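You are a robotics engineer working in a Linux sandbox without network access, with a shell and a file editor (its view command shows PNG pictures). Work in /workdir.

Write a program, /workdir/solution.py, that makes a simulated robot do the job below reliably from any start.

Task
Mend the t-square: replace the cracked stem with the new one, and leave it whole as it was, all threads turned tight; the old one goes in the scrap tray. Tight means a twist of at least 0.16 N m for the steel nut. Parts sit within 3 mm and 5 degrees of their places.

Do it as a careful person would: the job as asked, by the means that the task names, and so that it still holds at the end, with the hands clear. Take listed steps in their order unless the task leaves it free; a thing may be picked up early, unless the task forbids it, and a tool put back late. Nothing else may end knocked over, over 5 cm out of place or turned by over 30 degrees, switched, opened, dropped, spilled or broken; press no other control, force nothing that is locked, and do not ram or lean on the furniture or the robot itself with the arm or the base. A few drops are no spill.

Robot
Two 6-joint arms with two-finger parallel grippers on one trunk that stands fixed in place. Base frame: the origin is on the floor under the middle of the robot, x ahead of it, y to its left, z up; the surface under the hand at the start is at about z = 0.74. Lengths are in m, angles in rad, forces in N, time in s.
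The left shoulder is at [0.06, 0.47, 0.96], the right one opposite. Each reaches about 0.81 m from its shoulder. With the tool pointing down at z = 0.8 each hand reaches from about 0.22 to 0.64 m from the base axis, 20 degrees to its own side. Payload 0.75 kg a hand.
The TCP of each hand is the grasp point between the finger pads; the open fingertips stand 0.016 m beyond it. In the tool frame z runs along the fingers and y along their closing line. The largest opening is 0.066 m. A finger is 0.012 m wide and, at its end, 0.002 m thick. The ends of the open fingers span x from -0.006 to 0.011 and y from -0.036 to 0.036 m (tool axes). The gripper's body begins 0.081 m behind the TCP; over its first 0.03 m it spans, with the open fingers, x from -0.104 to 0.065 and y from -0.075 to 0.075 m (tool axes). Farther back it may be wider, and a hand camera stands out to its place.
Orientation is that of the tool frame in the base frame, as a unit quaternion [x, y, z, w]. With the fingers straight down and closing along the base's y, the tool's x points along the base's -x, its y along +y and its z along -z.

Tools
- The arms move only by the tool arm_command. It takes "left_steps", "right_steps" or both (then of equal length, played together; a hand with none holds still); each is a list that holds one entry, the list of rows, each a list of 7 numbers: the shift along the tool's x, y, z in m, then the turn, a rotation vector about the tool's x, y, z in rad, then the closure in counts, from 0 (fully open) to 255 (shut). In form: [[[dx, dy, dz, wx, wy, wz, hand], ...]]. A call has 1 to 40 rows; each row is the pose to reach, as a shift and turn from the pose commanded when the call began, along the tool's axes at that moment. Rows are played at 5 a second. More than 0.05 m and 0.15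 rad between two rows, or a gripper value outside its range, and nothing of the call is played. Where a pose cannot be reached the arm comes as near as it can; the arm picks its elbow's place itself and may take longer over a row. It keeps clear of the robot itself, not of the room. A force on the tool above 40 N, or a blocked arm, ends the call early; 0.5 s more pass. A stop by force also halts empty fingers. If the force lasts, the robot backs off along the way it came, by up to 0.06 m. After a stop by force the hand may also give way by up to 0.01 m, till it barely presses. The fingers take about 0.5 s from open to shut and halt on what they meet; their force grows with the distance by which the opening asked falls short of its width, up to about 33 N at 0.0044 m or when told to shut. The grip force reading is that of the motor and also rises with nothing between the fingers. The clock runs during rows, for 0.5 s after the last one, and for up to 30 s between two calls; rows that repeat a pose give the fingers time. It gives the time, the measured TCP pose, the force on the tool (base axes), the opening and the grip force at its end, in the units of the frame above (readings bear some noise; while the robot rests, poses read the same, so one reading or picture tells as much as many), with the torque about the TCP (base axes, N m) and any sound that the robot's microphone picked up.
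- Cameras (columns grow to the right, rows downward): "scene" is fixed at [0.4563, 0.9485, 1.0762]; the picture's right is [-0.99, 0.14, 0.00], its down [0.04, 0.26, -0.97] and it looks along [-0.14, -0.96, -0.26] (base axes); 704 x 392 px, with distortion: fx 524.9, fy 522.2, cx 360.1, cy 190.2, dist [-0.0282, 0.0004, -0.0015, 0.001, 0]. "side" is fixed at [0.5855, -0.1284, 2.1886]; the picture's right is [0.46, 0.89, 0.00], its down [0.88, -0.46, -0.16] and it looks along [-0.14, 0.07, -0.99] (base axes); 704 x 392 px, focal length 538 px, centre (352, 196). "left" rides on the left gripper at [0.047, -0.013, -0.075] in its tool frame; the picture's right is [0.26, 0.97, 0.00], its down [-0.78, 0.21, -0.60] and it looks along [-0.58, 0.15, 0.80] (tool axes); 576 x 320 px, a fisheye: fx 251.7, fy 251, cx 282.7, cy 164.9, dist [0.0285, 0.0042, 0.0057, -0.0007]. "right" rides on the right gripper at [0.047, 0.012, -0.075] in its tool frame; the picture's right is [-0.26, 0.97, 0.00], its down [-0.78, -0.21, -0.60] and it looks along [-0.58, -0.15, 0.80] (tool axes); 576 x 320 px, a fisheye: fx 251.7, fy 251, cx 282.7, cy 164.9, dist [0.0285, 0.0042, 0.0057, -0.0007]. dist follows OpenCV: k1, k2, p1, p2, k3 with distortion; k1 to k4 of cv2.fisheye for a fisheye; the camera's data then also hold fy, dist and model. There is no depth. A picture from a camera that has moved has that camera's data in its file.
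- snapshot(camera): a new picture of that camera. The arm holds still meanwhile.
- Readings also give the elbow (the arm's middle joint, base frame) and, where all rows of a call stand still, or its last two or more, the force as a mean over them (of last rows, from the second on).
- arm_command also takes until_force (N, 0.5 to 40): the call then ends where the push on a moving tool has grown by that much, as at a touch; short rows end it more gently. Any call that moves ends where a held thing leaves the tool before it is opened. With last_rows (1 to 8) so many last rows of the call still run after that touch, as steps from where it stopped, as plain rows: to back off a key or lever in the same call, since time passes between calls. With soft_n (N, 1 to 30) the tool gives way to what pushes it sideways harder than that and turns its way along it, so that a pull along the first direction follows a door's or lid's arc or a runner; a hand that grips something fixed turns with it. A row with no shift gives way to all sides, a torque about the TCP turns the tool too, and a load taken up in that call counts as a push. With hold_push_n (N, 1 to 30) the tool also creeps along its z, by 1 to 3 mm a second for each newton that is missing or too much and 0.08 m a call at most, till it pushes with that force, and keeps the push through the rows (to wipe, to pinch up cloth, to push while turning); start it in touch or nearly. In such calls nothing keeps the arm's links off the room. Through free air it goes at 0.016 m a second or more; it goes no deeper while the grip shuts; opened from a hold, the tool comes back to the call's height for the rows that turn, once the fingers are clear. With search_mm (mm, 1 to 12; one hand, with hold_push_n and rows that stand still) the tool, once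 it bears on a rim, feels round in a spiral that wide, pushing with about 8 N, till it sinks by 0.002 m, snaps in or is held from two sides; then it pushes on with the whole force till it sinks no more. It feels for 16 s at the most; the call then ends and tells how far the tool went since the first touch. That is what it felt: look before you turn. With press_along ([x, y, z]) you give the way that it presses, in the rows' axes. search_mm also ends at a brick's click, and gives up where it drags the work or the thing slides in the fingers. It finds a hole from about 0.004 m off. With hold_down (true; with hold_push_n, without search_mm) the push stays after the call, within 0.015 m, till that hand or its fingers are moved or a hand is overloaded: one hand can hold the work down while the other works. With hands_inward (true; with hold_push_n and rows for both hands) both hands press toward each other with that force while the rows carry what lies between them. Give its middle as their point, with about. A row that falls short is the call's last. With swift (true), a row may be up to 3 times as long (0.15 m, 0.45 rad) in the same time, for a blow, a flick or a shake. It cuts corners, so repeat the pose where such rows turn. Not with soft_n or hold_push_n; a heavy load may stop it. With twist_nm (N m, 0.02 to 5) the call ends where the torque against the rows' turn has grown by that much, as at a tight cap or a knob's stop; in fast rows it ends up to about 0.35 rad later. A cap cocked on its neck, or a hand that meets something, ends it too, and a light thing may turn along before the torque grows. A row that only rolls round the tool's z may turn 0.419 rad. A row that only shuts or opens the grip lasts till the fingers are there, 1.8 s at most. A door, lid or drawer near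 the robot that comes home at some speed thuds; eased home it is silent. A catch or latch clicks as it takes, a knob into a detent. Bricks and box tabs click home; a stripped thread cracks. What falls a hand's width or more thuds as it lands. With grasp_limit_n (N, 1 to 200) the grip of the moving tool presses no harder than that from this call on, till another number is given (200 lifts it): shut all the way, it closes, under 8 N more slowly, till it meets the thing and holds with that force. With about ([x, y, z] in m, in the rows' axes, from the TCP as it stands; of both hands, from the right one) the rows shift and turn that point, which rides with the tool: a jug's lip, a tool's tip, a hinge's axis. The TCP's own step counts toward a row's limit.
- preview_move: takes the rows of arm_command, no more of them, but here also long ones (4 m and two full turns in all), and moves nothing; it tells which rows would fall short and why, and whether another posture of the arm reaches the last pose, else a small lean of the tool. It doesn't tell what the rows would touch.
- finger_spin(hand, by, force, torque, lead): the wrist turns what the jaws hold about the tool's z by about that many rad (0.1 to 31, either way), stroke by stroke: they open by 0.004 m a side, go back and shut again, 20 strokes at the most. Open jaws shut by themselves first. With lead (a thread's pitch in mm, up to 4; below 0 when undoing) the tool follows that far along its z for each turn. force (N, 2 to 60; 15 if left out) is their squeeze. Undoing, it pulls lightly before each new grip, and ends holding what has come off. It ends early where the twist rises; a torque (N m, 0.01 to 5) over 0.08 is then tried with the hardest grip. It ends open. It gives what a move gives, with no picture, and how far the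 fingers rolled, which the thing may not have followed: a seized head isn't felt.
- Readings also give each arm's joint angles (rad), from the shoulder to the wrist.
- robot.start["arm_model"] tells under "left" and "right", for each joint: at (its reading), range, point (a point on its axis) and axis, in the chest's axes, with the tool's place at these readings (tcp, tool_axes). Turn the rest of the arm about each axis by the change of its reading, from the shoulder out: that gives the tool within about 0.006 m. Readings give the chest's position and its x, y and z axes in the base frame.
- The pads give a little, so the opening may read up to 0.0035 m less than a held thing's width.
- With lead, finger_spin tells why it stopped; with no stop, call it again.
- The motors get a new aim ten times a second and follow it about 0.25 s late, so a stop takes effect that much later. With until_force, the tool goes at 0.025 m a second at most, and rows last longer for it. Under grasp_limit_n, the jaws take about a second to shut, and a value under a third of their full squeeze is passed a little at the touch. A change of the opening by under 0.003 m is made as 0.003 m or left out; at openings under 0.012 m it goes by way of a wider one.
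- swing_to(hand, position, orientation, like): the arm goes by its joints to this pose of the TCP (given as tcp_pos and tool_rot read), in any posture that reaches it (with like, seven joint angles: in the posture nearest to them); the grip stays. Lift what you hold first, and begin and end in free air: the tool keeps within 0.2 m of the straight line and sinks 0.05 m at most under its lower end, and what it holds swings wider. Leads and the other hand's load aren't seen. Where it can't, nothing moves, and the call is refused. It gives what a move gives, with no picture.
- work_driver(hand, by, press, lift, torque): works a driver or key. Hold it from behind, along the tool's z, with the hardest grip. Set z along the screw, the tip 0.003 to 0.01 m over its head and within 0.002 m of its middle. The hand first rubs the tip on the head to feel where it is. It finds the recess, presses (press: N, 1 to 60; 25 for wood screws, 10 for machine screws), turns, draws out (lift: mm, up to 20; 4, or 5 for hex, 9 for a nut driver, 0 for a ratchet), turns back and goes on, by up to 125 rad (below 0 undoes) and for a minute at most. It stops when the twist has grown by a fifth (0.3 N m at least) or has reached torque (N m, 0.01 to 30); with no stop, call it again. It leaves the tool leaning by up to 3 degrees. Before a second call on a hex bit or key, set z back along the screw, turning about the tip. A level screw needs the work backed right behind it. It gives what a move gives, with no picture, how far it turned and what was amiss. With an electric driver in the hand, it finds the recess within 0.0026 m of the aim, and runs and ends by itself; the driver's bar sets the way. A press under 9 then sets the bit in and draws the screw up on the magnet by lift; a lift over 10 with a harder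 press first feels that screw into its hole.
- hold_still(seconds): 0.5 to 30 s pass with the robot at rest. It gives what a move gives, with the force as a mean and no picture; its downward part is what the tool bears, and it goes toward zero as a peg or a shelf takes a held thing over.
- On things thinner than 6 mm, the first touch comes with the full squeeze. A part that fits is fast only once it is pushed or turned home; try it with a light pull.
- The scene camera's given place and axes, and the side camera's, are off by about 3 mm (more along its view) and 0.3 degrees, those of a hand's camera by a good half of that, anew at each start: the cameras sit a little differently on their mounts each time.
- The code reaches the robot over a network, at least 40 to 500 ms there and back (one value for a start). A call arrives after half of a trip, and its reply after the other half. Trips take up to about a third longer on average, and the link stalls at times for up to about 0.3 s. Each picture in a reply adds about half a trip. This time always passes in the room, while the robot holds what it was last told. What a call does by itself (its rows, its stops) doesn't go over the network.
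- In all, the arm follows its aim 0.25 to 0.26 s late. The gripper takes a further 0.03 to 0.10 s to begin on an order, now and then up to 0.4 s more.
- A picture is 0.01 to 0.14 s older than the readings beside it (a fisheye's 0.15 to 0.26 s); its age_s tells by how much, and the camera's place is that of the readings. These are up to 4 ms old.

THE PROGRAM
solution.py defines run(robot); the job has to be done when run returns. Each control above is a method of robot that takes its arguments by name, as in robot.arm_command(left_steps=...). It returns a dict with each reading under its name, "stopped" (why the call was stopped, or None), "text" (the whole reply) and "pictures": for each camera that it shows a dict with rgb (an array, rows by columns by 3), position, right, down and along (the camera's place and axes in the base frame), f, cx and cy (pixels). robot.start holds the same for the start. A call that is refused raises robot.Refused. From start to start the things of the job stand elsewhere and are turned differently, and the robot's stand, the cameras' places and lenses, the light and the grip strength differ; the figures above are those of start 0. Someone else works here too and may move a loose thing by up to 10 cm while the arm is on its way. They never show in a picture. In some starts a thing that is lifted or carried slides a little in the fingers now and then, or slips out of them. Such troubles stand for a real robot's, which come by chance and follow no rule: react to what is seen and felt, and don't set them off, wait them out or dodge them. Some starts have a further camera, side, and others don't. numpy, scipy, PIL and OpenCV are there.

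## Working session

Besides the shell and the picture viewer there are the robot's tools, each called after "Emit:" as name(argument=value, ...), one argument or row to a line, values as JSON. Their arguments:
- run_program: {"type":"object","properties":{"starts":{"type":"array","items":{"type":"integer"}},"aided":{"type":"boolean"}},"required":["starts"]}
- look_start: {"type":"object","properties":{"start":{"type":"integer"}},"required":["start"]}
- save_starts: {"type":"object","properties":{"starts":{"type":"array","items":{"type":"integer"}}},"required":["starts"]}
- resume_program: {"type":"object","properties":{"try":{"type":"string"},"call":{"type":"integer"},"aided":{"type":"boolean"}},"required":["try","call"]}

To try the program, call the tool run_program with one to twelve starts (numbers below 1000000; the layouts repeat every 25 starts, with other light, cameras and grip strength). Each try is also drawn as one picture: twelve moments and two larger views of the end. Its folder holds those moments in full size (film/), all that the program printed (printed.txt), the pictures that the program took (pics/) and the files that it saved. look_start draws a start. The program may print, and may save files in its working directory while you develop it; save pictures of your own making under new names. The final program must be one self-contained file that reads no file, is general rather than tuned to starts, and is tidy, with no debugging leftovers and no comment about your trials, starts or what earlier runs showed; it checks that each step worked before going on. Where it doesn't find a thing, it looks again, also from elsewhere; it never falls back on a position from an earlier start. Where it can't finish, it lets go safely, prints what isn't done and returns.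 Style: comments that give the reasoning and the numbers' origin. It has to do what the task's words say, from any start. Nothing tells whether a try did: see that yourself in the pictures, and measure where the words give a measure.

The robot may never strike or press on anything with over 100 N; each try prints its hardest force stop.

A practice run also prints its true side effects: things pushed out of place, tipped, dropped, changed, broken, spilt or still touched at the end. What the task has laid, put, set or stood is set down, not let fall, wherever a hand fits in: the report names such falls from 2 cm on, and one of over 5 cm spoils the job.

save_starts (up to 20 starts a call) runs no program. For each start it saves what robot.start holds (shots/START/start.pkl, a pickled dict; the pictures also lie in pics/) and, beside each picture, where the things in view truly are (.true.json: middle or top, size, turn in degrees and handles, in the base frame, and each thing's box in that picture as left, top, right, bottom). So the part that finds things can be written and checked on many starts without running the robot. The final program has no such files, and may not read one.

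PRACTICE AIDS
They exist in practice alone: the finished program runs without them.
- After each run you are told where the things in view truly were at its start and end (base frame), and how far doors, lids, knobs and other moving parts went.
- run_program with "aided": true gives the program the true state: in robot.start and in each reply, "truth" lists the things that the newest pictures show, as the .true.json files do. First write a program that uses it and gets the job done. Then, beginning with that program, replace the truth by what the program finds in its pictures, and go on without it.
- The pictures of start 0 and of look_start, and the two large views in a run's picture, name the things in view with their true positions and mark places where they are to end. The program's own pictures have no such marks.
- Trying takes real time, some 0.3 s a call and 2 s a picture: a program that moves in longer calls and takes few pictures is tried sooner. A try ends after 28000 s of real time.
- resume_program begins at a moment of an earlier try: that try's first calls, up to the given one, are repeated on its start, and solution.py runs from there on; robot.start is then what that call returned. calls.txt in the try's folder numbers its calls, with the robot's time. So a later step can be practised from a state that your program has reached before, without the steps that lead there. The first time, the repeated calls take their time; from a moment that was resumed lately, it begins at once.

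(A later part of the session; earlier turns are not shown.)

```bash
cd /workdir && cat parts/70_hands*
```

```text
# ---------------------------------------------------------------- finding, taking and setting down

def pinch(point, facing, lean, depth):
    """The tool with its pads at a point and its tips `depth` beyond, leaning back from `facing`."""
    axes = turn(UP * facing) @ turn((0, -lean, 0)) @ downward(0)
    return pose(point, axes) @ pose((-3 * MM, 0, depth - TIP))  # the tip's middle is 3 mm off the TCP


def shank_grip(along, facing, lean):
    """Across a stem's shank (mm from its holes, degrees of lean), the tips 2 mm past its underside."""
    return pinch((along * MM, 0, STEM_HEIGHT / 2), facing, lean * DEG, 5.5 * MM)


class Hands(Bench):
    """The moves that every step is made of."""

    CLEAR = 0.09  # with the TCP this high over the mat, the fingertips pass over everything
    ROOM = 0.015  # the jaws open this much wider than a part
    NUT_GRIP = TIP + 4.5 * MM  # height of the TCP over a nut: the pads cover its knurled ring
    SPARE = 0.008  # reach kept in hand for what a closer look may change

    tray_pushed = False

    def travel(self, arm, T):
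        """To a pose by way of the clear height."""
        now, level = arm.tool, max(MAT + self.CLEAR, T[2, 3])
        if np.linalg.norm(now[:2, 3] - T[:2, 3]) < 0.008 and abs(wrap(heading(now) - heading(T))) < 0.2:
            return arm.go(T, speed=0.06)
        ways = [raised(now, min(level, MAT + self.CLEAR) - now[2, 3])] if now[2, 3] < MAT + self.CLEAR - 0.005 else []
        arm.go(*ways, raised(T, level - T[2, 3]), T)

    def check(self, arm, *things):
        """Takes a picture and makes sure by it that things are where they were."""
        view = self.snap(arm)
        for thing in things:
            if thing is self.tray:  # its thin walls look alike, so it is never taken as well known
                self.map.loosen(thing, 5 * MM, 1.5 * DEG)
            # Without its stem, the grey board stands out too little from the mat to be missed.
            if not self.look(view, thing) and (thing is not self.board or self.new.sure):
                thing.known = False
                raise Setback(f"the {thing.name} is not where it was")
        return view

    # ---- searching

    def look_out(self, points, height, turned=0.0):
        """Takes the nearer hand to see some points from a height over them; None if it cannot."""
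        point = np.mean(points, 0)
        # A held stem fills most of its hand's picture, so then the other hand has to look.
        arm, other = sorted((self.left, self.right), key=lambda arm: (
            any(part.shape is STEM for part in self.held_by(arm)), (arm is self.left) != (point[1] > -0.1)))
        bearing = arm.bearing(pose(point))
        R = downward(bearing / 2 + turned)
        # The camera is 75 mm over the TCP and 47 mm behind it. Its view begins straight below it
        # and is free of the fingers from about 8 to 25 degrees ahead of that.
        behind = unit(R[:, 0] * [1, 1, 0])
        middle, near = np.tan(np.array([20, 8]) * DEG) * (height + 0.075) - 0.047
        upright = pose(UP * height + behind * max(middle, near + ((points - point) @ behind).max()), R)
        # What lies too far out is seen with the hand leaning back.
        for lean in np.arange(0, 56, 5) * DEG:
            T = pose(point, turn(-lean * turn(UP * bearing)[:, 1])) @ upright
            # The hand stays clear of the trunk, of what stands at the table's ends and of the other's side.
            T[:2, 3] = max(T[0, 3], 0.24), np.clip(T[1, 3], -0.48, 0.48)
            if arm.reaches(T, 0.015) and np.sign(arm.chain.shoulder[1]) * T[1, 3] > -0.14:
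                if np.linalg.norm((T - other.tool)[:2, 3]) < 0.25 or self.held_by(other):
                    self.stand_by(other)
                self.travel(arm, T)
                if not self.held_by(arm) and arm.closure:
                    arm.jaws(OPENING)
                return self.snap(arm)
        # From the far side it takes a longer sight.
        return self.look_out(points, height + 0.06, turned) if self.held_by(other) and height < 0.35 else None

    def stand_by(self, arm):
        """Takes a hand out of the other's way, to its own side."""
        self.travel(arm, pose((0.34, np.sign(arm.chain.shoulder[1]) * 0.3, MAT + 0.2), downward(0)))

    def sweep(self, near, height):
        """Pictures around a point first, then all over the table."""
        around = [near + 0.08 * np.array([np.cos(a), np.sin(a)]) for a in np.arange(6) * np.pi / 3]
        table = [np.array([x, y]) for x in np.arange(0.34, 0.7, 1.2 * height) for y in np.arange(-0.45, 0.46, 0.15)]
        points = [near] + around + sorted(table, key=lambda p: np.linalg.norm(p - near))
        return filter(None, (self.look_out([[*point, MAT + 0.02]], height) for point in points))

    def outline(self, item):
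        return apply(self.where(item), item.shape.points)

    def find_thing(self, thing, near):
        for view in self.sweep(np.array(near), 0.22):
            if self.spot_thing(view, thing, False):
                # It has to show again in a picture aimed straight at it.
                view = self.look_out(self.outline(thing), 0.19)
                if view and self.spot_thing(view, thing, True):
                    thing.known = True
                    return True
        return False

    def find_part(self, part, near):
        """A part has to show at one place from two sides, the hand's shadow falling differently."""
        height = 0.22 if part.shape is STEM else 0.1  # a nut has to be some 25 pixels wide to be told
        sightings = []
        for view in self.sweep(near, height):
            for turned in (None, 1, -1):
                view = self.look_out(self.outline(part), 0.85 * height, turned) if turned else view
                if view is None:
                    break
                for thing in self.things:
                    self.look(view, thing)
                merit, middle = self.spot_part(view, part), self.outline(part).mean(0)
                if merit:
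                    sightings.append((merit, middle, part.place, part.flat))
                    same = [entry for entry in sightings if np.linalg.norm(entry[1] - middle) < 0.012]
                    if len(same) > 1 and sum(entry[0] for entry in same) > 60:
                        part.place, part.flat = max(same, key=lambda entry: entry[0])[2:]
                        self.regain(part)
                        return True
                elif not turned:
                    break
        return False

    def find(self, item, near=None):
        near = self.outline(item).mean(0)[:2] if near is None else near
        if item.missed > 3 or not (self.find_thing if item in self.things else self.find_part)(item, near):
            item.missed += 1
            if item is self.new.holder is self.board:  # the board looks different if the stem has left it
                self.lose(self.new)
            raise Setback(f"the {item.name} is nowhere to be seen, or cannot be got at")

    # ---- taking

    @staticmethod
    def holds(arm, part):
        # The pads give, so the opening reads up to 3.5 mm less than the width.
        return -3.5 * MM < arm.opening - part.width < 1.5 * MM

    def see_lying(self, view, part):
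        """Corrects the place of a part that lies somewhere, within a leeway of some mm and degrees."""
        if not part.flat:
            shift, angle = 3, 5 if part in self.nuts else 2
        elif part.holder:
            shift, angle = (2, 2, 0.5), (0.3, 0.3, 2)
        else:  # over the bare mat, less is known of the camera's own height and lean
            shift, angle = (2, 2, 1.2), (0.5, 0.5, 2)
        if self.see(view, part, leeway(shift, angle, part.shape.points.mean(0))) is False:
            raise self.lose(part)

    def see_held(self, view, part):
        """Where a held part is in the fingers: it can slide and swivel between the pads."""
        A = carry_over(inverse(part.place) @ pose(UP * 0.012))
        free = spread(np.array([1.5, 0.5, 1.5]) * MM, np.array([1, 3, 0.7]) * DEG)
        if not self.holds(view.arm, part) or self.see(view, part, A @ free @ A.T, (3, 8)) is False:
            raise Setback(f"the {part.name} has slipped in the fingers")

    def intrusion(self, T, part):
        """How far the hand at T, open around a part, reaches down into other things."""
        # A finger's blade widens from its tip: by 0.43 outward, 0.2 toward the camera and 0.36 away.
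        blades = [(x, side * (part.width / 2 / MM + y), 16.7 - max(0, (y - 11) / 0.43, (x - 9) / 0.2, (-3 - x) / 0.36))
                  for x in range(-15, 16, 3) for y in range(-1, 28, 4) for side in (1, -1)]
        body = [(x, y, -71) for x in np.linspace(-104, 65, 12) for y in np.linspace(-75, 75, 11)]  # with 10 mm to spare
        points = apply(T, np.array(blades + body) * MM)
        return max(0, (MAT + self.height_at(points, [part])[0] - points[:, 2]).max() + 0.3 * MM)

    def gripping(self, part, grip):
        """The tool's pose for a grip (in the part's axes), kept off what lies beside the part."""
        T = self.where(part) @ grip
        return raised(T, self.intrusion(T, part))

    def nut_grips(self, nut):
        """Across the ring, however the nut lies, with the hand leaning by 45 degrees at most.

        First come the grips from which it can be laid level, then those with the least leans.
        """
        T, grips = self.where(nut), []
        bearing = self.left.bearing(T)
        for facing in bearing - yaw_of(T) + np.arange(0, 360, 10) * DEG:
            for swivel in np.arange(-165, 166, 15) * DEG:
                grip = (pinch(UP * 8 * MM, facing, swivel, 3.5 * MM) if swivel
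                        else pose(UP * self.NUT_GRIP, downward(facing)))
                lean = np.pi - tilt_of(T @ grip)
                if lean < 46 * DEG:
                    cost = 10 * abs(self.overtilt(inverse(grip))) + swivel**2 + 2 * lean**2 + 100 * (lean > 31 * DEG)
                    grips.append((cost + 0.01 * abs(wrap(heading(T @ grip) - bearing)), grip))
        return [grip for _, grip in sorted(grips, key=lambda entry: entry[0])]

    def strip_grips(self):
        """Across the strip, the tips 2.5 mm over its underside.

        Best is its middle, upright, with the wrist least turned at the jig; the rest are for after a fall.
        """
        def lean_of(grip):
            return np.pi - tilt_of(self.where(self.strip) @ grip)

        straight = self.left.bearing(self.where(self.jig)) - yaw_of(self.where(self.jig))
        facings = sorted((np.pi / 2, -np.pi / 2), key=lambda a: abs(wrap(a - straight)))
        grips = [pinch((0, along * MM, 2.5 * MM), facing, lean * DEG, 0)
                 for along in (0, 15, -15, 28, -28) for lean in (0, 12, 24, -12, -24) for facing in facings]
        return sorted((grip for grip in grips if lean_of(grip) < 43 * DEG), key=lambda grip: lean_of(grip) > 31 * DEG)

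    def head_grips(self):
        """Just behind the head, from where the camera sees both holes, leaning as far as the seat needs."""
        grips = [shank_grip(49, 0, lean) for lean in (8, 13, 18, 23)]
        seat = self.where(self.jig) @ self.old.home
        return [grip for grip in grips[:-1] if self.left.reaches(raised(seat, 0.04) @ grip, 0.012)] + grips[-1:]

    @staticmethod
    def tail_grips():
        """For the right hand. The less it leans back, the farther out it holds, to keep 25 mm from the left one."""
        return [shank_grip(along, np.pi, lean) for along, lean in ((252, 20), (252, 14), (258, 8), (265, 3))]

    def fallen_grips(self, arm, stem, facing, goal):
        """Anywhere along a fallen stem, as long as the hand can then lay it at `goal`."""
        places = (205, 175, 145, 115, 85) if facing else (49, 80, 110, 140, 170, 200)
        grips = [shank_grip(along, facing, lean) for along in places for lean in (8, 18, 0, -10)]
        return [grip for grip in grips if tilt_of(self.where(stem) @ grip) > 145 * DEG
                and all(arm.reaches(raised(goal @ grip, up), self.SPARE) for up in (0, 0.06, 0.12))]

    def grips(self, part):
        """The left hand's ways to take a part, in the part's axes, the best first."""
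        if part.shape is STEM:
            return self.head_grips()
        return self.strip_grips() if part is self.strip else self.nut_grips(part)

    def choose(self, arm, part, grips):
        """The first of some grips that the arm reaches and that leaves the fingers room."""
        for grip in grips:
            T = self.where(part) @ grip
            if (self.intrusion(T, part) < 4.5 * MM
                    and all(arm.reaches(raised(T, up), self.SPARE / 2) for up in (0, 0.05))):
                return grip
        return None

    def shut_on(self, arm, part, press=0.0):
        arm.jaws(0, press)
        if not self.holds(arm, part):
            if arm.opening < part.width / 2 and not isinstance(part.holder, Arm):
                raise self.lose(part)
            raise Setback(f"the fingers did not get hold of the {part.name}")

    def take_over(self, arm, part, grip):
        """Notes that the part is in the hand. The pads have drawn it to their middle and in line."""
        self.hand_to(part, arm)
        part.missed = 0
        part.place = nudge(step_of(part.place @ grip) * [1, 0, 1, 1, 1, 0]) @ inverse(grip)

    def take(self, arm, part, grips=None):
        """Picks a part up by one of some grips, and lifts it straight till it is above the studs."""
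        if part.holder is not arm:
            grip = self.choose(arm, part, self.grips(part) if grips is None else grips)
            if grip is None:
                self.lose(part)
                part.missed += 1
                if part.shape is not STEM:
                    self.dislodge(part)
                raise Setback(f"the {arm.side} hand cannot get at the {part.name}")
            self.travel(arm, raised(self.gripping(part, grip), 0.035))
            arm.jaws(part.width + self.ROOM)
            for _ in range(2):  # once from above, once with the fingers around it
                self.see_lying(self.check(arm, part.holder or self.jig), part)
                part.sure = False
                if arm.tool[2, 3] > self.gripping(part, grip)[2, 3] + 0.01:
                    arm.go(self.gripping(part, grip), speed=0.04)
            arm.settle(self.gripping(part, grip))
            rep(arm, "at " + part.name, self.where(part))  # DEV
            self.shut_on(arm, part)
            self.take_over(arm, part, grip)
        self.lift(arm, part)

    def fingertip(self, point, way):
        """The pose of the shut left hand with its tip at a point, a finger's back facing along `way`."""
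        bearing = self.left.bearing(pose(point))
        return pinch(point, bearing + wrap(np.arctan2(way[1], way[0]) + np.pi / 2 - bearing, np.pi), 0, 0)

    def shove(self, point, way):
        arm, T = self.left, self.fingertip(point, way)
        self.travel(arm, raised(T, 0.035))
        arm.jaws(0)
        self.check(arm, self.jig)
        arm.go(T, speed=0.04)
        arm.settle(T)
        arm.go(shifted(T, way), speed=0.025, free=False)
        arm.rise(0.05, speed=0.08)

    def dislodge(self, part):
        """Makes room around a fallen part that the fingers cannot get around.

        A tray close to it is pushed 35 mm away, which still counts as its place. Failing that, the part
        itself is pushed, which also makes it fall flat if it leans or stands on edge.
        """
        tray, outline = self.where(self.tray), self.outline(part)
        across = apply(inverse(tray), outline)[:, 1]
        if not self.tray_pushed and 0.065 < np.abs(across).min() < 0.1:
            away, self.tray_pushed = -np.sign(across[0]) * tray[:3, 1], True
            self.shove(tray[:3, 3] + 0.055 * away + 0.014 * UP, 0.042 * away)  # from inside, at the far wall
            self.map.move(self.tray, shifted(tray, 0.035 * away))
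            return self.map.loosen(self.tray, 8 * MM, 4 * DEG)
        T, middle, pushes = self.where(part), outline.mean(0), []
        yaw = np.arctan2(-T[0, 1], T[1, 1])
        for way, side, _ in turn(UP * (yaw + np.arange(8) * np.pi / 4)[:, None]).transpose(0, 2, 1):
            behind = ((outline - middle) @ way)[np.abs((outline - middle) @ side) < 6 * MM].min()
            tip = np.r_[(middle + (behind - 7 * MM) * way)[:2], outline[:, 2].max() - 6 * MM]
            for length in (0.02, 0.04, 0.07):
                track = np.array([tip + way * x + side * y for x in np.arange(-8 * MM, length + 12 * MM, 2 * MM)
                                  for y in np.arange(-9, 10, 3) * MM])
                tip[2] = max(tip[2], MAT + self.height_at(track)[0].max() + 2 * MM)
                end = flat_pose(*middle + way * length, yaw) @ pose(-part.shape.middle)
                passed = (shifted(T, way * x) for x in np.linspace(0.01, length, 6))
                hands = (self.fingertip(tip + way * x, way) for x in (0, length))
                if (tip[2] < outline[:, 2].max() - 3 * MM and end[0, 3] > 0.34  # well behind the table's front edge
                        and all(self.gaps(part, place).min() > -3 * MM for place in passed)
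                        and all(self.left.reaches(hand, self.SPARE) for hand in hands)):
                    part.place = raised(end, -self.gaps(part, end).min())
                    useless = self.choose(self.left, part, self.grips(part)) is None
                    pushes.append((useless, length, tip.copy(), way * (length + 3 * MM)))
        part.place = T
        if pushes:
            self.shove(*min(pushes, key=lambda push: push[:2])[2:])

    def lift(self, arm, part):
        """Straight up till all of the part is above the studs, also if it turns out to droop."""
        for tries in range(3):
            rise = MAT + STUD_TOP + 0.012 - self.outline(part)[:, 2].min()
            if tries and rise < 0.01:
                break
            if rise > 0.003:
                before = arm.tool
                arm.rise(rise, speed=0.04)
                # The joints' friction reads as up to 5 N of weight, and no part weighs more than 0.5 N.
                if arm.reply[arm.side + "_force"][2] < -8:
                    arm.go(before, speed=0.04, free=False)
                    arm.jaws(part.width + self.ROOM)
                    self.lose(part)
                    raise Setback(f"the {part.name} does not come away by itself")
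            self.see_held(self.check(arm, self.jig) if arm is self.left else self.snap(arm), part)

    # ---- setting down

    def level(self, part, position):
        """A level pose at a position, turned as the part is now."""
        return flat_pose(*position, yaw_of(self.where(part)))

    def overtilt(self, place):
        """By how much a part is tilted in the fingers beyond what a lean of the hand makes up for."""
        swivel = np.arctan2(-place[0, 2], -place[2, 2])
        # The hand's body stands out less on the camera's side, so it can lean farther that way.
        return swivel - np.clip(swivel, -25 * DEG, 45 * DEG)

    def laying(self, part):
        """The tool's pose, over a level spot, that lays the held part there as level as can be."""
        level = about(apply(part.place, part.shape.middle), turn((0, -self.overtilt(part.place), 0))) @ part.place
        return raised(inverse(level), -apply(inverse(level) @ part.place, part.shape.points)[:, 2].min())

    def free_place(self, arm, part):
        """The nearest spot where the held part can lie flat, with room for the hand around it."""
        def distance(to):
            return self.CELL * cv2.distanceTransform((~to).astype(np.uint8), cv2.DIST_L2, 3)

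        height, taken = (a.reshape(self.bare.shape) for a in self.height_at(self.CHART.reshape(-1, 3)))
        unknown = ~self.bare & (height < MM)
        home, laying, spots = self.where(self.jig) @ part.home, self.laying(part), []
        # On the jig's plate a part stays in view of the studs, which is worth a longer way.
        for base, extra in ((PLATE_TOP, 0), (0, 0.06)):
            free = ((distance(taken | (np.abs(height - base) > MM)) > 0.006) & (distance(height > base + MM) > 0.022)
                    & ((distance(unknown) > 0.012) | (base > 0)))
            cells = np.argwhere(free[::2, ::2]) * 2
            for quarter in (0, 1, -1):
                yaw = yaw_of(arm.tool @ inverse(laying)) + quarter * np.pi / 2
                rim = np.rint(apply(flat_pose(0, 0, 0, yaw), part.shape.points[::3])[:, :2] / self.CELL).astype(int)
                rows, columns = np.clip(cells[:, None] + rim, 0, np.array(free.shape) - 1).T
                for place in self.CHART[tuple(cells[free[rows, columns].all(0)].T)]:
                    cost = np.linalg.norm((place - home[:3, 3])[:2]) + extra + 0.01 * abs(quarter)
                    spots.append((cost, place + UP * base, yaw))
        too_far = np.inf
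        for _, place, yaw in sorted(spots, key=lambda entry: entry[0]):
            T, out = flat_pose(*place, yaw), np.linalg.norm((place - arm.chain.shoulder)[:2])
            if out < too_far and self.intrusion(T @ laying, part) < 3 * MM:
                if all(arm.reaches(raised(T @ laying, up), 2 * self.SPARE) for up in (0, 0.06)):
                    return T
                too_far = max(out, 0.55)
        raise Setback(f"there is no free place for the {part.name}")

    def set_aside(self, arm, part):
        """Lays the held part on a free spot. If it cannot be laid level, it has to be found anew."""
        T = self.free_place(arm, part)
        holder = self.jig if T[2, 3] > MAT + MM else None
        spot = inverse(self.where(holder)) @ T

        def at(height):
            return raised(self.where(holder) @ spot @ self.laying(part), height)

        arm.go(at((arm.tool - at(0))[2, 3]))
        if holder is None:
            self.check(arm, self.tray, self.jig)
        arm.go(at(0.012), speed=0.1)
        self.see_held(self.check(arm, self.jig), part)
        for push in (1.0, 1.5, 2.0, 2.5):
            arm.go(at(-push * MM), speed=0.02, free=push == 1.0)
            if (arm.tool - at(0))[2, 3] < 1.0 * MM:
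                break
        rep(arm, "set down", T)  # DEV
        tilted = abs(self.overtilt(part.place)) > 25 * DEG  # a nut rights itself from up to 40 degrees
        self.release(arm, part, holder, spot[2, 3])
        arm.rise(0.035, speed=0.08)
        if tilted:
            self.lose(part)
        else:
            self.see_lying(self.check(arm, self.jig), part)
            part.sure = True

    def lay_down(self, arm, part):
        """Lowers the held part onto a free spot, or else onto whatever is beneath it, and lets go."""
        with suppress(Setback):
            self.travel(arm, raised(self.free_place(arm, part) @ self.laying(part), 0.02))
        with suppress(Setback):
            arm.rise(2 * MM - self.gaps(part, self.where(part)).min(), speed=0.04)
        arm.jaws(part.width + 0.012)
        self.lose(part)

    def lay_stem(self, arm, stem, thing, place, over):
        """Carries the held stem to a place on a thing, and lets go a little `over` it."""
        def at(height):
            return raised(self.where(thing) @ place, height) @ inverse(stem.place)

        for height, speed in ((0.06, 0.15), (0.035, 0.08), (0.012, 0.05)):
            arm.go(at(height), speed=speed)
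            self.see_held(self.check(arm, thing), stem)
        arm.go(at(over), speed=0.02)
        self.release(arm, stem, thing, place[2, 3])
        arm.rise(0.12, speed=0.1)
        self.see_lying(self.check(arm, thing), stem)

    def release(self, arm, part, holder, height):
        """Opens the jaws over a support, at `height` in its holder's axes."""
        arm.jaws(part.width + 0.012)
        self.hand_to(part, holder)
        middle = part.shape.middle
        part.place = flat_pose(*apply(part.place, middle)[:2], height, yaw_of(part.place)) @ pose(-middle * [1, 1, 0])
        part.flat = True

    def put_on(self, arm, part, seat):
        """Threads the held part's holes over the studs, lowers it to a height and lets go.

        A nut is first given half a turn, so that its thread holds it.
        """
        def at(height):
            T = self.where(self.jig) @ pose(np.r_[part.home[:2, 3], height])
            return (self.level(part, T[:3, 3]) if part in self.nuts else T) @ inverse(part.place)

        def sunk():
            self.see_held(self.check(arm, self.jig), part)
            S = inverse(self.where(self.jig) @ pose(np.r_[part.home[:2, 3], STUD_TOP])) @ self.where(part); note("   over studs", S[:3, 3] * 1e3, turn_of(S[:3, :3]) / DEG, arm.reply["left_force"])  # DEV
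            return MAT + STUD_TOP - self.where(part)[2, 3]

        arm.go(at(STUD_TOP + 0.012))
        for tries in range(8):
            sunk()
            arm.go(at(STUD_TOP + 4.5 * MM), speed=0.03)
            arm.settle(at(STUD_TOP + 4.5 * MM), height=2.2 * MM, point=part.place[:3, 3])
            sunk()
            arm.feel_down(at(STUD_TOP), part.place[:3, 3], 4 * MM)
            depth = sunk()
            if depth < 2 * MM:
                arm.feel_down(at(STUD_TOP - depth), part.place[:3, 3], 3.5 * MM, stir=(1.6 + 0.2 * tries) * MM)
                depth = sunk()
            if 0.8 * MM < depth < 2 * MM:
                arm.feel_down(at(STUD_TOP - depth), part.place[:3, 3], 3 * MM)
                depth = sunk()
            if depth > 2 * MM:
                break
            arm.rise(0.01, speed=0.04)
        else:
            raise Setback(f"the {part.name} did not go over the studs")
        for _ in range(6):
            height = self.where(part)[2, 3] - MAT
            if height < seat + 1.0 * MM:
                break
            arm.go(at(max(seat - 1.0 * MM, height - 8 * MM)), speed=0.025, free=False)
            rep(arm, "lowering", self.where(self.jig))  # DEV
        sunk()
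        if part in self.nuts and arm.upright:
            arm.wind(min(arm.rolled + np.pi, STROKE / 2))
        self.release(arm, part, self.jig, seat)
        part.place, part.on_studs = pose(np.r_[part.home[:2, 3], seat]), True

    def recover(self):
        """After a setback: makes sure what the hands still hold, and lifts them clear."""
        for arm in (self.left, self.right):
            for part in self.held_by(arm):
                arm.jaws(0)
                if not self.holds(arm, part):
                    self.lose(part)
                elif all(thing.known for thing in self.things):
                    part.missed += 1
                    if part.missed > 1:  # a second setback with one grip: it had better be taken anew
                        self.lay_down(arm, part)
            if not self.held_by(arm) and arm.closure == 255:
                arm.jaws(max(arm.opening + 0.012, 0.03))
            rise = MAT + self.CLEAR - arm.tool[2, 3]
            if rise > 0.003:
                arm.rise(rise, speed=0.05)
```

```bash
cd /workdir && cat parts/20_models* parts/50_world*
```

```text
# ---------------------------------------------------------------- shapes of the things

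# Colours in full light. Only their ratios count, so exposure and colour cast drop out.
COLOURS = {
    "mat": (127, 156, 130), "plate": (205, 205, 205), "board": (180, 184, 180),
    "maple": (235, 200, 150), "ebony": (55, 50, 48), "walnut": (115, 75, 55),
    "block": (220, 180, 115), "strip": (50, 50, 52), "steel": (190, 190, 185),
    "collar": (180, 180, 175), "brass": (215, 180, 100), "hole": (30, 25, 20), "tray": (200, 70, 65),
}
LOG_COLOUR = {name: np.log(np.array(rgb, float)) for name, rgb in COLOURS.items()}
SIDE_SHADE = np.log(0.65)  # the lamps hang overhead, so upright faces are the darker ones


class Prism:
    """An upright convex prism; outline (counter-clockwise) and heights are given in mm."""

    def __init__(self, outline, low, high, material, pitch=4.0):
        self.outline = np.array(outline, float) * MM
        self.low, self.high, self.material, self.pitch = low * MM, high * MM, material, pitch * MM

    def planes(self):
        along = np.roll(self.outline, -1, 0) - self.outline
        normal = unit(np.c_[along[:, 1], -along[:, 0], np.zeros(len(along))])
        offset = (normal[:, :2] * self.outline).sum(1)
        return np.vstack([normal, UP, -UP]), np.r_[offset, self.high, -self.low]

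    def rims(self):
        """Points and tangents along the upper and the lower rim."""
        points, tangents = [], []
        for a, b in zip(self.outline, np.roll(self.outline, -1, 0)):
            length = np.linalg.norm(b - a)
            count = max(1, int(round(length / max(self.pitch, length / 40))))
            for share in (np.arange(count) + 0.5) / count:
                for z in (self.high, self.low) if self.high - self.low > MM else (self.high,):
                    points.append(np.r_[a + share * (b - a), z])
                    tangents.append(np.r_[(b - a) / length, 0])
            if self.material == "steel":  # a nut may be seen from the side, where its flanks are its outline
                points += [np.r_[a, z] for z in np.linspace(self.low, self.high, 5)[1:-1]]
                tangents += [UP] * 3
        return np.array(points), np.array(tangents)


def box(x0, x1, y0, y1, low, high, material, pitch=4.0):
    x0, x1 = sorted((x0, x1))
    y0, y1 = sorted((y0, y1))
    return Prism([(x0, y0), (x1, y0), (x1, y1), (x0, y1)], low, high, material, pitch)


def disc(x, y, radius, low, high, material, sides=24):
    a = np.arange(sides) * 2 * np.pi / sides
    r = radius / np.cos(np.pi / sides)
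    return Prism(np.c_[x + r * np.cos(a), y + r * np.sin(a)], low, high, material)


class Shape:
    """A rigid thing made of prisms, with points along its rims to look for in pictures."""

    def __init__(self, prisms):
        self.prisms = prisms
        self.planes = [p.planes() for p in prisms]
        rims = [p.rims() for p in prisms]
        self.points = np.vstack([r[0] for r in rims])
        self.tangents = np.vstack([r[1] for r in rims])
        self.owner = np.concatenate([np.full(len(r[0]), k) for k, r in enumerate(rims)])

    def hit(self, T, rays):
        """Distance and log colour at which the camera's rays meet this shape, posed at T."""
        eye, rays = inverse(T)[:3, 3], rays @ T[:3, :3]
        depth, colour = np.full(len(rays), np.inf), np.zeros((len(rays), 3))
        which = np.full(len(rays), -1)
        for k, (normal, offset) in enumerate(self.planes):
            rate = rays @ normal.T + 1e-12
            t = (offset - normal @ eye) / rate
            entries = np.where(rate < 0, t, -np.inf)
            enter, leave = entries.max(1), np.where(rate > 0, t, np.inf).min(1)
            first = (enter < leave) & (enter > 0) & (enter < depth)
            upright = entries[first].argmax(1) < len(offset) - 2
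            depth[first], which[first] = enter[first], k
            colour[first] = LOG_COLOUR[self.prisms[k].material] + SIDE_SHADE * upright[:, None]
        return depth, colour, which

    @cached_property
    def middle(self):
        return (self.points.min(0) + self.points.max(0)) / 2

    @cached_property
    def skin(self):
        """Points all over top and underside, too close together for a stud to fit between them."""
        lines = [np.arange(a.min() + 2 * MM, a.max() - MM, 4 * MM) for a in self.points.T[:2]]
        grid, points = np.stack(np.meshgrid(*lines, [0.0]), -1).reshape(-1, 3), []
        for eye in (100 * UP, -100 * UP):
            depth = self.hit(pose(-eye), unit(grid - eye))[0]
            points.append(eye + depth[depth < np.inf, None] * unit(grid - eye)[depth < np.inf])
        return np.vstack(points)


def pair(make):
    return make(1) + make(-1)


def hole(x, y, radius, top, sides=16):
    return disc(x, y, radius, top - 0.1, top + 0.02, "hole", sides)


def rounded_bar(radius, reach, low, high, material):
    a = np.linspace(0, np.pi, 9)
    end = np.c_[radius * np.cos(a), reach + radius * np.sin(a)]
    return Prism(np.vstack([end, -end]), low, high, material, pitch=2.5)


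# The parts' sizes in mm, measured in close pictures. The jig's frame has its origin on the mat
# under the middle of the two studs, x along the stem toward its tail, z up. Stem, strip and nut
# have theirs in their lower faces, at the middle of their holes.
STUD_Y, STUD_TOP, PLATE_TOP = 32 * MM, 51 * MM, 14 * MM
STEM_SEAT, STRIP_SEAT, NUT_SEAT = 28 * MM, 33 * MM, 41 * MM
BOARD_SEAT, TRAY_FLOOR = 20 * MM, 4 * MM
STEM_WIDTH, STRIP_WIDTH, NUT_WIDTH = 44 * MM, 24 * MM, 23 * MM
STEM_HEIGHT = 5 * MM
JIG = Shape(
    [box(-35, 315, -90, 90, 0, 14, "plate"), box(-18, 18, -75, 75, 14, 27.3, "walnut"),
     box(245, 265, -30, 30, 14, 28, "block")]
    + pair(lambda s: [box(-14, 14, s * 75.5, s * 84, 14, 22, "block"),
                      box(18.4, 27, s * 44, s * 72, 14, 22, "block"),
                      box(-27, -18.4, s * 44, s * 72, 14, 22, "block"),
                      disc(0, s * 32, 3, 28, 50.7, "brass", 12)]))
STEM = Shape(
    [Prism([(-18, -46), (18, -46), (36, -22), (36, 22), (18, 46), (-18, 46)], 0, 5, "maple"),
     box(36, 286, -19.2, 19.2, 0, 5, "maple"), hole(268, 0, 3.5, 5)]
    + pair(lambda s: [box(36, 281, s * 19.2, s * 22, 0, 5, "ebony"), hole(0, s * 32, 3.3, 5)]))
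STRIP = Shape([rounded_bar(12, 35, 0, 8, "strip")] + pair(lambda s: [hole(0, s * 32, 3.3, 8)]))
TRAY = Shape([box(-182, 182, -67, 67, 0, 4, "tray")]
             + pair(lambda s: [box(-185, 185, s * 67, s * 70, 0, 30, "tray"),
                               box(s * 182, s * 185, -70, 70, 0, 30, "tray")]))
BOARD = Shape([box(-26, 294, -55, 55, 0, 8, "board"), box(29, 39, -32, 32, 8, 20, "block"),
               box(229, 239, -32, 32, 8, 20, "block")])
NUT = Shape([disc(0, 0, 12.1, 4, 12.5, "steel", 36), hole(0, 0, 3.2, 12.5, 20),  # the knurled ring
             disc(0, 0, 6.9, 0, 4, "collar", 16), hole(0, 0, 3.2, 0.08, 20)])

# Straight stretches of the +y finger's outline in the tool frame, shut (mm): two ends, a point
# inside the finger, and how many points to look at. Triangulated from the jaws' known travel.
FINGER_LINES = [((-2.64, 0.3, 14), (-25.02, 6.45, -48), (8, 4, -20), 20),
                ((8.4, 3.23, 15), (15.02, 17.31, -18), (3, 3, 0), 14),
                ((6, 0, 16.87), (-2, 0, 16.28), (3, 2, 10), 5),
                ((24.26, 13, -43), (25.03, 22, -43), (20, 17, -50), 5)]
# Corners of a finger's blade and of its knuckle, for the part of the picture that they hide.
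FINGER_HULLS = [[(8.4, 0, 17), (8.4, 3.3, 17), (-2.6, 0, 16.5), (-25, 6, -48), (19, 26, -38),
                 (-15, 27, -55), (19, 5, -38)],
                [(-25, 6, -48), (0, 5, -75), (17, 27, -75), (25, 27, -53), (25, 26, -42),
                 (25, 7, -45), (19, 26, -38), (-15, 27, -55)]]
TIP = 16 * MM  # the fingertips stand this far beyond the TCP


# ---------------------------------------------------------------- what is where

MAT = 0.74


class Thing:
    """Something that stands on the mat; its x, y and yaw are part of the map."""

    def __init__(self, name, shape, index):
        self.name, self.shape, self.span = name, shape, slice(index, index + 3)
        self.known, self.missed = False, 0


class Map:
    """A Kalman filter over both arms' joint offsets and the things' places.

    A picture shows only how a thing lies to the camera. But things lie level at known heights,
    which gives the hand's true lean and height, and the arm's travel between pictures sorts
    out the rest.
    """

    def __init__(self, arms):
        self.arms = arms
        self.spans = {arm: slice(6 * k, 6 * k + 6) for k, arm in enumerate(arms)}
        self.state = np.zeros(6 * len(arms))
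        self.covariance = np.zeros((len(self.state),) * 2)
        self.last = {arm: arm.read for arm in arms}
        for arm in arms:
            self.doubt(arm, 5 * MM, 3.5 * DEG, MIDDLING)  # "some millimetres and mostly 2 to 6 degrees"

    def add(self, name, shape):
        thing = Thing(name, shape, len(self.state))
        self.state = np.r_[self.state, 0, 0, 0]
        self.covariance = np.pad(self.covariance, (0, 3))
        return thing

    def pose(self, thing):
        x, y, yaw = self.state[thing.span]
        return flat_pose(x, y, MAT, yaw)

    def move(self, thing, T):
        self.state[thing.span] = T[0, 3], T[1, 3], yaw_of(T)

    def loosen(self, thing, shift, angle):
        self.covariance[thing.span, thing.span] += np.diag([shift, shift, angle]) ** 2

    def doubt(self, arm, shift, angle, q):
        """Lets the arm's offsets be off by as much more as moves its tool that far in posture q."""
        J = arm.true_pose(q)[1]
        back = np.linalg.solve(J.T @ J + 1e-3 * np.eye(6), J.T)
        self.covariance[self.spans[arm], self.spans[arm]] += back @ spread(shift, angle) @ back.T

    def drift(self, arm):
        """Sag and backlash change with posture: by about 2 % of the way, and with the wrist's turn."""
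        moved = gap(self.last[arm], arm.read)
        way, turned = np.linalg.norm(moved[:3]), np.linalg.norm(moved[3:])
        self.last[arm] = arm.read
        self.doubt(arm, min(0.25 * MM + 0.02 * way + 0.6 * MM * turned, 4 * MM),
                   min(0.1 * DEG + 3 * DEG * way + 0.2 * DEG * turned, 1.0 * DEG), arm.q)

    def expect(self, arm, thing):
        """The thing's pose in camera axes, how the state moves it, and its covariance."""
        (tool, J), T = arm.true_pose(arm.q), self.pose(thing)
        camera = arm.mount @ inverse(tool)
        H = np.zeros((6, len(self.state)))
        H[:, self.spans[arm]] = -carry_over(camera @ pose(tool[:3, 3])) @ J
        H[:, thing.span] = carry_over(camera @ pose(T[:3, 3]))[:, [0, 1, 5]]
        return camera @ T, H, H @ self.covariance @ H.T

    def sighted(self, arm, thing, T):
        """Sets a thing's place anew, known to 8 mm and 3 degrees along the camera's line of sight."""
        self.move(thing, T)
        self.covariance[thing.span, :] = self.covariance[:, thing.span] = 0
        self.loosen(thing, 0.3, 1.0)
        seen, H, _ = self.expect(arm, thing)
        own = inverse(seen @ pose(thing.shape.points.mean(0)))
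        x, y, z = own[:3, 3]
        H = np.array([[1, 0, -x / z, 0, 0, 0], [0, 1, -y / z, 0, 0, 0], [0, 0, 0, 0, 0, 1]]) @ carry_over(own) @ H
        shared = H @ self.covariance
        self.covariance -= shared.T @ np.linalg.solve(shared @ H.T + np.diag([8 * MM, 8 * MM, 3 * DEG]) ** 2, shared)

    def correct(self, arm, thing, found):
        expected, H, prior = self.expect(arm, thing)
        step = step_of(found.T @ inverse(expected))
        if step @ np.linalg.solve(prior, step) > 8**2:  # it has moved, or a picture has misled the map
            self.loosen(thing, 15 * MM, 2 * DEG)
            self.doubt(arm, 3 * MM, 1.5 * DEG, arm.q)
            _, H, prior = self.expect(arm, thing)
            note("SURPRISE", thing.name)  # DEV
        gain = self.covariance @ H.T @ np.linalg.inv(prior)
        self.state = self.state + gain @ step
        self.covariance = self.covariance - gain @ (prior - found.covariance) @ gain.T
        self.covariance = (self.covariance + self.covariance.T) / 2
        for each in self.arms:
            each.offset = self.state[self.spans[each]].copy()
```

```bash
cd /workdir && cat parts/60_eyes*
```

```text
# ---------------------------------------------------------------- the parts, and looking at them

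class Part:
    """A part of the t-square. `place` is its pose on its holder: a Thing, an Arm or the mat (None)."""

    def __init__(self, name, shape, width, holder, place, home=None):
        self.name, self.shape, self.width = name, shape, width
        self.holder, self.place = holder, place
        self.home = place if home is None else home  # its pose on the jig in the whole t-square
        self.sure = True  # its place is so well known that it helps to find its holder
        self.on_studs = home is None
        self.lost = False
        self.flat = True  # it is known to lie level
        self.missed = 0  # how often it could not be found, or not be got at
        self.undone = 0.0  # of a nut: how far it has been turned up its thread

    @property
    def known(self):
        return not self.lost and (not isinstance(self.holder, Thing) or self.holder.known)


# How a fallen part may lie, level and tilted, in steps that a fit's leeway spans.
ATTITUDES = {
    STEM: ([np.eye(3)], []),
    STRIP: ([np.eye(3)], turn(np.array([(0, 90, 0), (0, 60, 0), (0, 30, 0), (0, -60, 0), (0, -30, 0),
                                        (20, 0, 0), (-20, 0, 0)]) * DEG)),
    NUT: (turn([(0, 0, 0), (np.pi, 0, 0)]),
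          [turn(turn(UP * a) @ (tilt * DEG, 0, 0)) for tilt, count in ((25, 6), (52, 9), (90, 15), (128, 9), (155, 6))
           for a in np.arange(count) * 2 * np.pi / count]),
}


def leeway(shift, angle, point=(0, 0, 0)):
    """Covariance of a pose in its own axes, from mm and degrees about one of its points."""
    A = carry_over(pose(point))
    return A @ spread(np.array(shift) * MM, np.array(angle) * DEG) @ A.T


class Bench:
    """What is known of the work, and the hand cameras that keep it up to date."""

    # Shares of the expected edges that show. A third or so lines up with something by chance,
    # and the wider the search, the more; shade and glare hide up to half of them.
    GONE, FOUND, SURE = 0.33, 0.5, 0.62

    CELL = 3 * MM  # of the chart, which covers all that the left hand reaches
    CHART = np.stack(np.broadcast_arrays(np.arange(0.2, 0.7, CELL)[:, None], np.arange(-0.2, 0.65, CELL), MAT), -1)

    def __init__(self, robot):
        self.robot = robot
        self.bare = np.zeros(self.CHART.shape[:2], bool)
        self.left, self.right = Arm(robot, "left"), Arm(robot, "right")
        self.map = Map([self.left, self.right])
        self.jig = self.map.add("setting jig", JIG)
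        self.tray = self.map.add("scrap tray", TRAY)
        self.board = self.map.add("spare stem board", BOARD)
        self.things = [self.jig, self.tray, self.board]
        self.old = Part("cracked stem", STEM, STEM_WIDTH, self.jig, pose(UP * STEM_SEAT))
        self.new = Part("new stem", STEM, STEM_WIDTH, self.board, pose(UP * BOARD_SEAT), self.old.home)
        self.strip = Part("clamp strip", STRIP, STRIP_WIDTH, self.jig, pose(UP * STRIP_SEAT))
        self.nuts = [Part(name, NUT, NUT_WIDTH, self.jig, pose((0, y, NUT_SEAT)))
                     for name, y in (("first nut", -STUD_Y), ("second nut", STUD_Y))]
        self.parts = [self.old, self.new, self.strip] + self.nuts

    def where(self, item):
        if item is None:
            return pose()
        if isinstance(item, Arm):
            return item.tool
        if isinstance(item, Part):
            return self.where(item.holder) @ item.place
        return self.map.pose(item)

    def hand_to(self, part, holder):
        """The part stays where it is, but moves with another holder from now on."""
        part.place = inverse(self.where(holder)) @ self.where(part)
        part.holder, part.sure, part.on_studs = holder, False, False

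    def lose(self, part):
        self.hand_to(part, None)
        part.lost, part.flat = True, False
        return Setback(f"the {part.name} is not where it was")

    def regain(self, part):
        """Notes that a part has been found again; it may turn out to be on its studs still."""
        part.lost = False
        seen = inverse(self.where(self.jig)) @ self.where(part)
        askew = tilt_of(seen) > 20 * DEG or abs(yaw_of(seen)) > 4 * DEG and part not in self.nuts
        if np.linalg.norm((seen - part.home)[:2, 3]) < 4 * MM and seen[2, 3] < STUD_TOP and not askew:
            part.holder, part.on_studs, part.flat = self.jig, True, True
            part.place = pose(np.r_[part.home[:2, 3], max(seen[2, 3], part.home[2, 3])])

    def held_by(self, arm):
        return [part for part in self.parts if part.holder is arm]

    def height_at(self, points, without=()):
        """How high over the mat things stand at these places, and whether tray or board is there."""
        eye = np.r_[points[:, :2].mean(0), MAT + 100]
        rays = unit(np.c_[points[:, :2], np.full(len(points), MAT)] - eye)
        height, taken = np.zeros(len(points)), np.zeros(len(points), bool)
        for item in self.things + self.parts:
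            if item.known and item not in [*without, *self.held_by(self.left), *self.held_by(self.right)]:
                depth = item.shape.hit(pose(-eye) @ self.where(item), rays)[0]
                height = np.maximum(height, 100 + depth * rays[:, 2])
                taken |= np.isfinite(depth) & (item in (self.tray, self.board))
        return height, taken

    # ---- pictures

    def snap(self, arm):
        view = View(self.robot.snapshot(camera=arm.side)["pictures"][arm.side])
        self.map.drift(arm)
        if arm.mount is None:
            # The camera sits some mm off its given place; the fingers' outline shows how.
            arm.mount = inverse(view.pose) @ arm.read
            found = fit(lambda T: finger_edges(view, T, arm.opening), arm.mount, spread(2 * MM, 0.12 * DEG))
            note("mount", found.support, inverse(found.T)[:3, 3] * 1e3)  # DEV
            if found.support > self.FOUND:
                arm.mount = found.T
        view.arm, view.hidden = arm, finger_mask(view, arm.mount, arm.opening)
        return view

    @staticmethod
    def camera(view):
        """From base axes to those of a picture's camera."""
        return view.arm.mount @ inverse(view.arm.tool)

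    def scenery(self, view, without):
        """Shapes and poses, in camera axes, of all else that lies about."""
        return [(item.shape, self.camera(view) @ self.where(item))
                for item in self.things + self.parts if item not in without and item.known]

    def match(self, view, shape, T, covariance, without):
        """Fits a shape among the others; pose and covariance are in camera axes."""
        others = self.scenery(view, without)
        how = fit if shape in (NUT, STRIP) else fit_long
        return how(lambda T: visible_edges(view, shape, T, others, view.hidden), T, covariance)

    def loaded(self, thing):
        """A thing's shape together with the parts on it, and those parts."""
        riders = [part for part in self.parts if part.holder is thing and part.sure]
        return Group([(thing.shape, pose())] + [(part.shape, part.place) for part in riders]), riders

    def measure(self, view, thing):
        shape, riders = self.loaded(thing)
        T, _, covariance = self.map.expect(view.arm, thing)
        return self.match(view, shape, T, covariance, [thing] + riders)

    def look(self, view, thing):
        """Corrects the map by a picture of a thing. False if it has gone; a poor view tells nothing."""
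        found = near = self.measure(view, thing)
        if near.expected >= 50 and near.support <= self.FOUND:
            covariance = self.map.covariance.copy()
            self.map.loosen(thing, 8 * MM, 2 * DEG)
            self.map.doubt(view.arm, 2 * MM, 1 * DEG, view.arm.q)
            found = self.measure(view, thing)
            if found.support <= self.SURE:
                found, self.map.covariance = near, covariance
        b = inverse(self.where(thing)) @ view.arm.tool  # DEV
        if found.support > self.FOUND and found.count >= 25:
            self.map.correct(view.arm, thing, found)
        a = inverse(self.where(thing)) @ view.arm.tool  # DEV
        note("look", thing.name, "%.2f e%.2f %d/%d" % (found.support, found.endwise, found.count, found.expected), "WIDE" * (found is not near), gap(b, a)[:3] * 1e3, gap(b, a)[3:] / DEG, "off", view.arm.offset / DEG); keep(view, thing.name, found)  # DEV
        return found.expected < 50 or found.support > self.GONE

    def see(self, view, part, covariance, widen=(3,)):
        """Corrects a part's place by a picture; `covariance` is its leeway in its own axes.

        True if the part shows, False if it is not there, None if the view is too dark to tell.
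        """
        T = self.camera(view) @ self.where(part)
        covariance = carry_over(T) @ covariance @ carry_over(T).T
        found = self.match(view, part.shape, T, covariance, [part])
        for scale in widen:
            if found.support < 0.7:
                # A wider search has more chances to fit by luck, so it has to be clearly better.
                wider = self.match(view, part.shape, T, scale**2 * covariance, [part])
                if wider.share > max(found.share + 0.1, self.FOUND):
                    found = wider
        d = step_of(inverse(T) @ found.T); note("see", part.name, "%.2f %.2f %.2f e%.2f %d" % (found.support, found.share, found.missing, found.endwise, found.count), d[:3] * 1e3, d[3:] / DEG); keep(view, part.name, found)  # DEV
        if found.support > self.FOUND:
            part.place = part.place @ inverse(T) @ found.T
            return True
        return False if found.missing > self.GONE else None

    def chart(self, view):
        """Notes where a picture shows the bare mat: there is table, and nothing stands on it."""
        pixels = view.project(apply(self.camera(view), self.CHART))
        clear = view.inside(pixels) & (view.sample(view.hidden, pixels) == 0)
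        self.bare |= clear & (colours_at(view, pixels, clear)[..., 0] > 0.6)

    def candidates(self, view, shape, tops, count):
        """Likely poses of a shape's top at some heights over the mat, the likeliest first."""
        pixels = np.stack(np.meshgrid(np.arange(view.width), np.arange(view.height)), -1).reshape(-1, 2)
        view.blocked = view.hidden.copy()
        for part in self.held_by(view.arm):
            depth = part.shape.hit(view.arm.mount @ part.place, view.rays(pixels))[0]
            view.blocked += np.isfinite(depth).reshape(view.hidden.shape)
        found = [entry for top in tops for entry in likely_poses(view, self.camera(view), shape, MAT + top, count)]
        return [T for _, T in sorted(found, key=lambda entry: -entry[0])]

    def spot_thing(self, view, thing, final):
        """Searches a whole picture for a thing and puts it on the map, for good if `final`."""
        best = (0, None, None)
        # With an end hidden by a finger, the colours match farther along, so a first sighting is tried too.
        for T in [self.where(thing)] * final + self.candidates(view, self.loaded(thing)[0], [0.02], 4):
            self.map.sighted(view.arm, thing, T)
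            found = self.measure(view, thing)
            note("spot", thing.name, T[:2, 3], "%.0f" % (yaw_of(T) / DEG), "%.2f %.2f %d %d" % (found.support, found.endwise, found.count, found.evidence))  # DEV
            sure = min(found.support, found.endwise + 0.15) >= self.SURE
            if found.count >= 60 and found.support > self.FOUND and (sure or not final):
                best = max(best, (found.evidence, found, T), key=lambda entry: entry[0])
        score, found, T = best
        if score:
            self.map.sighted(view.arm, thing, T)
            if final:
                self.map.correct(view.arm, thing, found)
            keep(view, thing.name, found)  # DEV
        return score > 0

    def on_twin(self, part, T):
        """Whether the other nut, or the other stem, is known to lie there: it must not be taken for this one."""
        middle, near = part.shape.middle, 0.08 if part.shape is STEM else 0.015
        return any(np.linalg.norm(apply(self.where(other), middle) - apply(T, middle)) < near
                   for other in self.parts if other.shape is part.shape and other.known)

    def fallen_places(self, view, part):
        """Level poses near which a picture suggests a lost part, the likeliest first."""
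        top = part.shape.points[:, 2].max()
        # It may lie on anything from the mat to the studs' tops.
        for T in self.candidates(view, part.shape, top + np.linspace(2 * MM, STUD_TOP, 5), 10):
            T = raised(T, -top)
            gaps = self.gaps(part, T)
            if gaps.min() < 8 * MM and gaps.max() > top - 8 * MM and not self.on_twin(part, T):
                yield T

    def fallen_fits(self, view, part):
        """Fits of a lost part at the likely places: lying level, and if that fails, tilted."""
        shape, tried = part.shape, []
        level, tilted = ATTITUDES[shape]

        def try_turned(T, turns):
            for R in turns:
                guess = self.resting(view, part, T @ about(shape.middle, R))
                tried.append((T, self.fit_fallen(view, part, guess, 3, 9)))

        def best_first():
            return sorted(tried, key=lambda entry: -entry[1].evidence)

        for T in islice(self.fallen_places(view, part), 14):
            tilt = 2 if np.ptp(self.gaps(part, T)) < 0.016 else 7  # on uneven ground it may lean
            tried += [(T, self.fit_fallen(view, part, T @ about(shape.middle, R), 2, tilt)) for R in level]
        if not any(found.merit > 0.7 * found.count > 30 for _, found in tried):
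            # Tilted, its outline still matches the level one in part, some mm off its true place.
            last = self.where(part)
            last = flat_pose(*apply(last, shape.middle), np.arctan2(-last[0, 1], last[1, 1])) @ pose(-shape.middle)
            mixed = [T for both in zip(tried, best_first()) for T, _ in both]
            for T in self.apart(view, shape, [last] + mixed, 6):
                try_turned(T, tilted[::2])
            base = inverse(self.camera(view))
            fitted = [shifted(T, apply(base @ found.T - T, shape.middle)) for T, found in best_first()]
            for T in self.apart(view, shape, fitted, 3):
                try_turned(T, [*level, *tilted])
        return [found for _, found in tried]

    def spot_part(self, view, part):
        """Searches a whole picture for a part that may lie anywhere, and any way up. Gives the fit's merit."""
        shape = part.shape
        if shape is not STEM:
            # The strip's round ends look just like a nut, so edges that are accounted for are left out.
            edges = visible_edges(view, Group(self.scenery(view, [part])), pose())
            for pixel, along in zip(edges.pixels, edges.along):
                stroke = np.rint([pixel - 3 * along, pixel + 3 * along]).astype(np.int32)
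                cv2.polylines(view.hidden, [stroke], False, 1, 2)
        fits = self.fallen_fits(view, part)
        best = max(fits, key=lambda found: found.merit, default=None)
        for f in sorted(fits, key=lambda f: -f.merit)[:1]: note("spot", part.name, f.text)  # DEV
        self.fits = fits  # DEV
        if best is None or best.merit < 12:
            return 0
        keep(view, part.name, best)  # DEV
        T = inverse(self.camera(view)) @ best.T
        # The strip looks the same from both ends; it will have turned the lesser way.
        T = T @ flat_pose(0, 0, 0, np.pi * (part is self.strip and T[:3, 0] @ part.place[:3, 0] < 0))
        # Lying nearly level on something, it lies level.
        lean = np.cross(T[:3, 2], UP * np.sign(T[2, 2]))
        flat = T @ about(shape.middle, turn(lean @ T[:3, :3]))
        drop = np.percentile(self.gaps(part, flat), 6)
        part.flat = np.linalg.norm(lean) < 6 * DEG and abs(drop) < 4 * MM
        part.place = raised(flat, -drop) if part.flat else T
        return best.merit

    def apart(self, view, shape, poses, count):
        """The first few of some poses that lie on different lines of sight."""
        chosen = []
        for T in poses:
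            sight = unit(apply(self.camera(view) @ T, shape.middle))
            if len(chosen) < count and all(np.linalg.norm(sight - other) > 0.05 for other, _ in chosen):
                chosen.append((sight, T))
        return [T for _, T in chosen]

    def resting(self, view, part, T):
        """A pose moved along the camera's line of sight till the part just touches what is beneath it."""
        sight = unit(apply(T, part.shape.middle) - inverse(self.camera(view))[:3, 3])
        for _ in range(2):
            T = shifted(T, -sight / sight[2] * np.percentile(self.gaps(part, T), 3))
        return T

    def fit_fallen(self, view, part, T, shift, tilt):
        """Fits a part near a pose, with a leeway in mm and degrees, and weighs the fit's merit."""
        shape, guess = part.shape, self.camera(view) @ T
        shift, pitch = (2 * shift, tilt / 3) if shape is STEM else (shift, tilt)  # a stem is long
        loose = leeway(shift, (tilt, pitch, 3), shape.middle)
        # The search has given the line of sight much better than the distance along it.
        A, sight = carry_over(guess), np.r_[unit(apply(guess, shape.middle)), 0, 0, 0] * 5 * MM
        found = self.match(view, shape, guess, A @ loose @ A.T + np.outer(sight, sight), [part])
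        T = inverse(self.camera(view)) @ found.T
        gaps = self.gaps(part, T)
        # It has to rest on something without being sunk in it, but for a stud through a hole.
        if (found.weakest > self.FOUND and gaps.min() < 7 * MM and np.percentile(gaps, 8) > -6 * MM
                and not self.red(view, apply(found.T, shape.skin)) and not self.on_twin(part, T)):
            # A true outline shows to about 87 %, one matched by chance to 45 %, so a miss weighs twice
            # as much as a hit. The nut mirrors the room and has no excuse in the shade.
            found.merit = found.count * (3 - 2 / (found.share if shape is NUT else found.support))
        found.believed = found.merit > 12  # DEV
        T = found.at = inverse(self.camera(view)) @ found.T; found.text = "%s yaw %.0f tilt %.0f %.2f %.2f w%.2f n%d ev%.0f gap %.0f %.0f %s %s" % (np.round(apply(inverse(self.where(self.jig)) @ T, shape.middle) * 1e3), yaw_of(T) / DEG, tilt_of(T) / DEG, found.support, found.share, found.weakest, found.count, found.evidence, gaps.min() * 1e3, np.percentile(gaps, 8) * 1e3, "m%.0f" % found.merit, "BELIEVED" * int(found.believed))  # DEV
        return found

    @staticmethod
    def red(view, points):
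        """Whether the picture is red at some points: the tray's walls have an outline like the strip's."""
        pixels = view.project(points)[None]
        return colours_at(view, pixels, view.inside(pixels))[0, :, 3].mean() > 0.5

    def gaps(self, part, T):
        """How far the points of a part at T would be over what lies beneath them."""
        skin = apply(T, part.shape.skin)
        return skin[:, 2] - MAT - self.height_at(skin, [part])[0]
```

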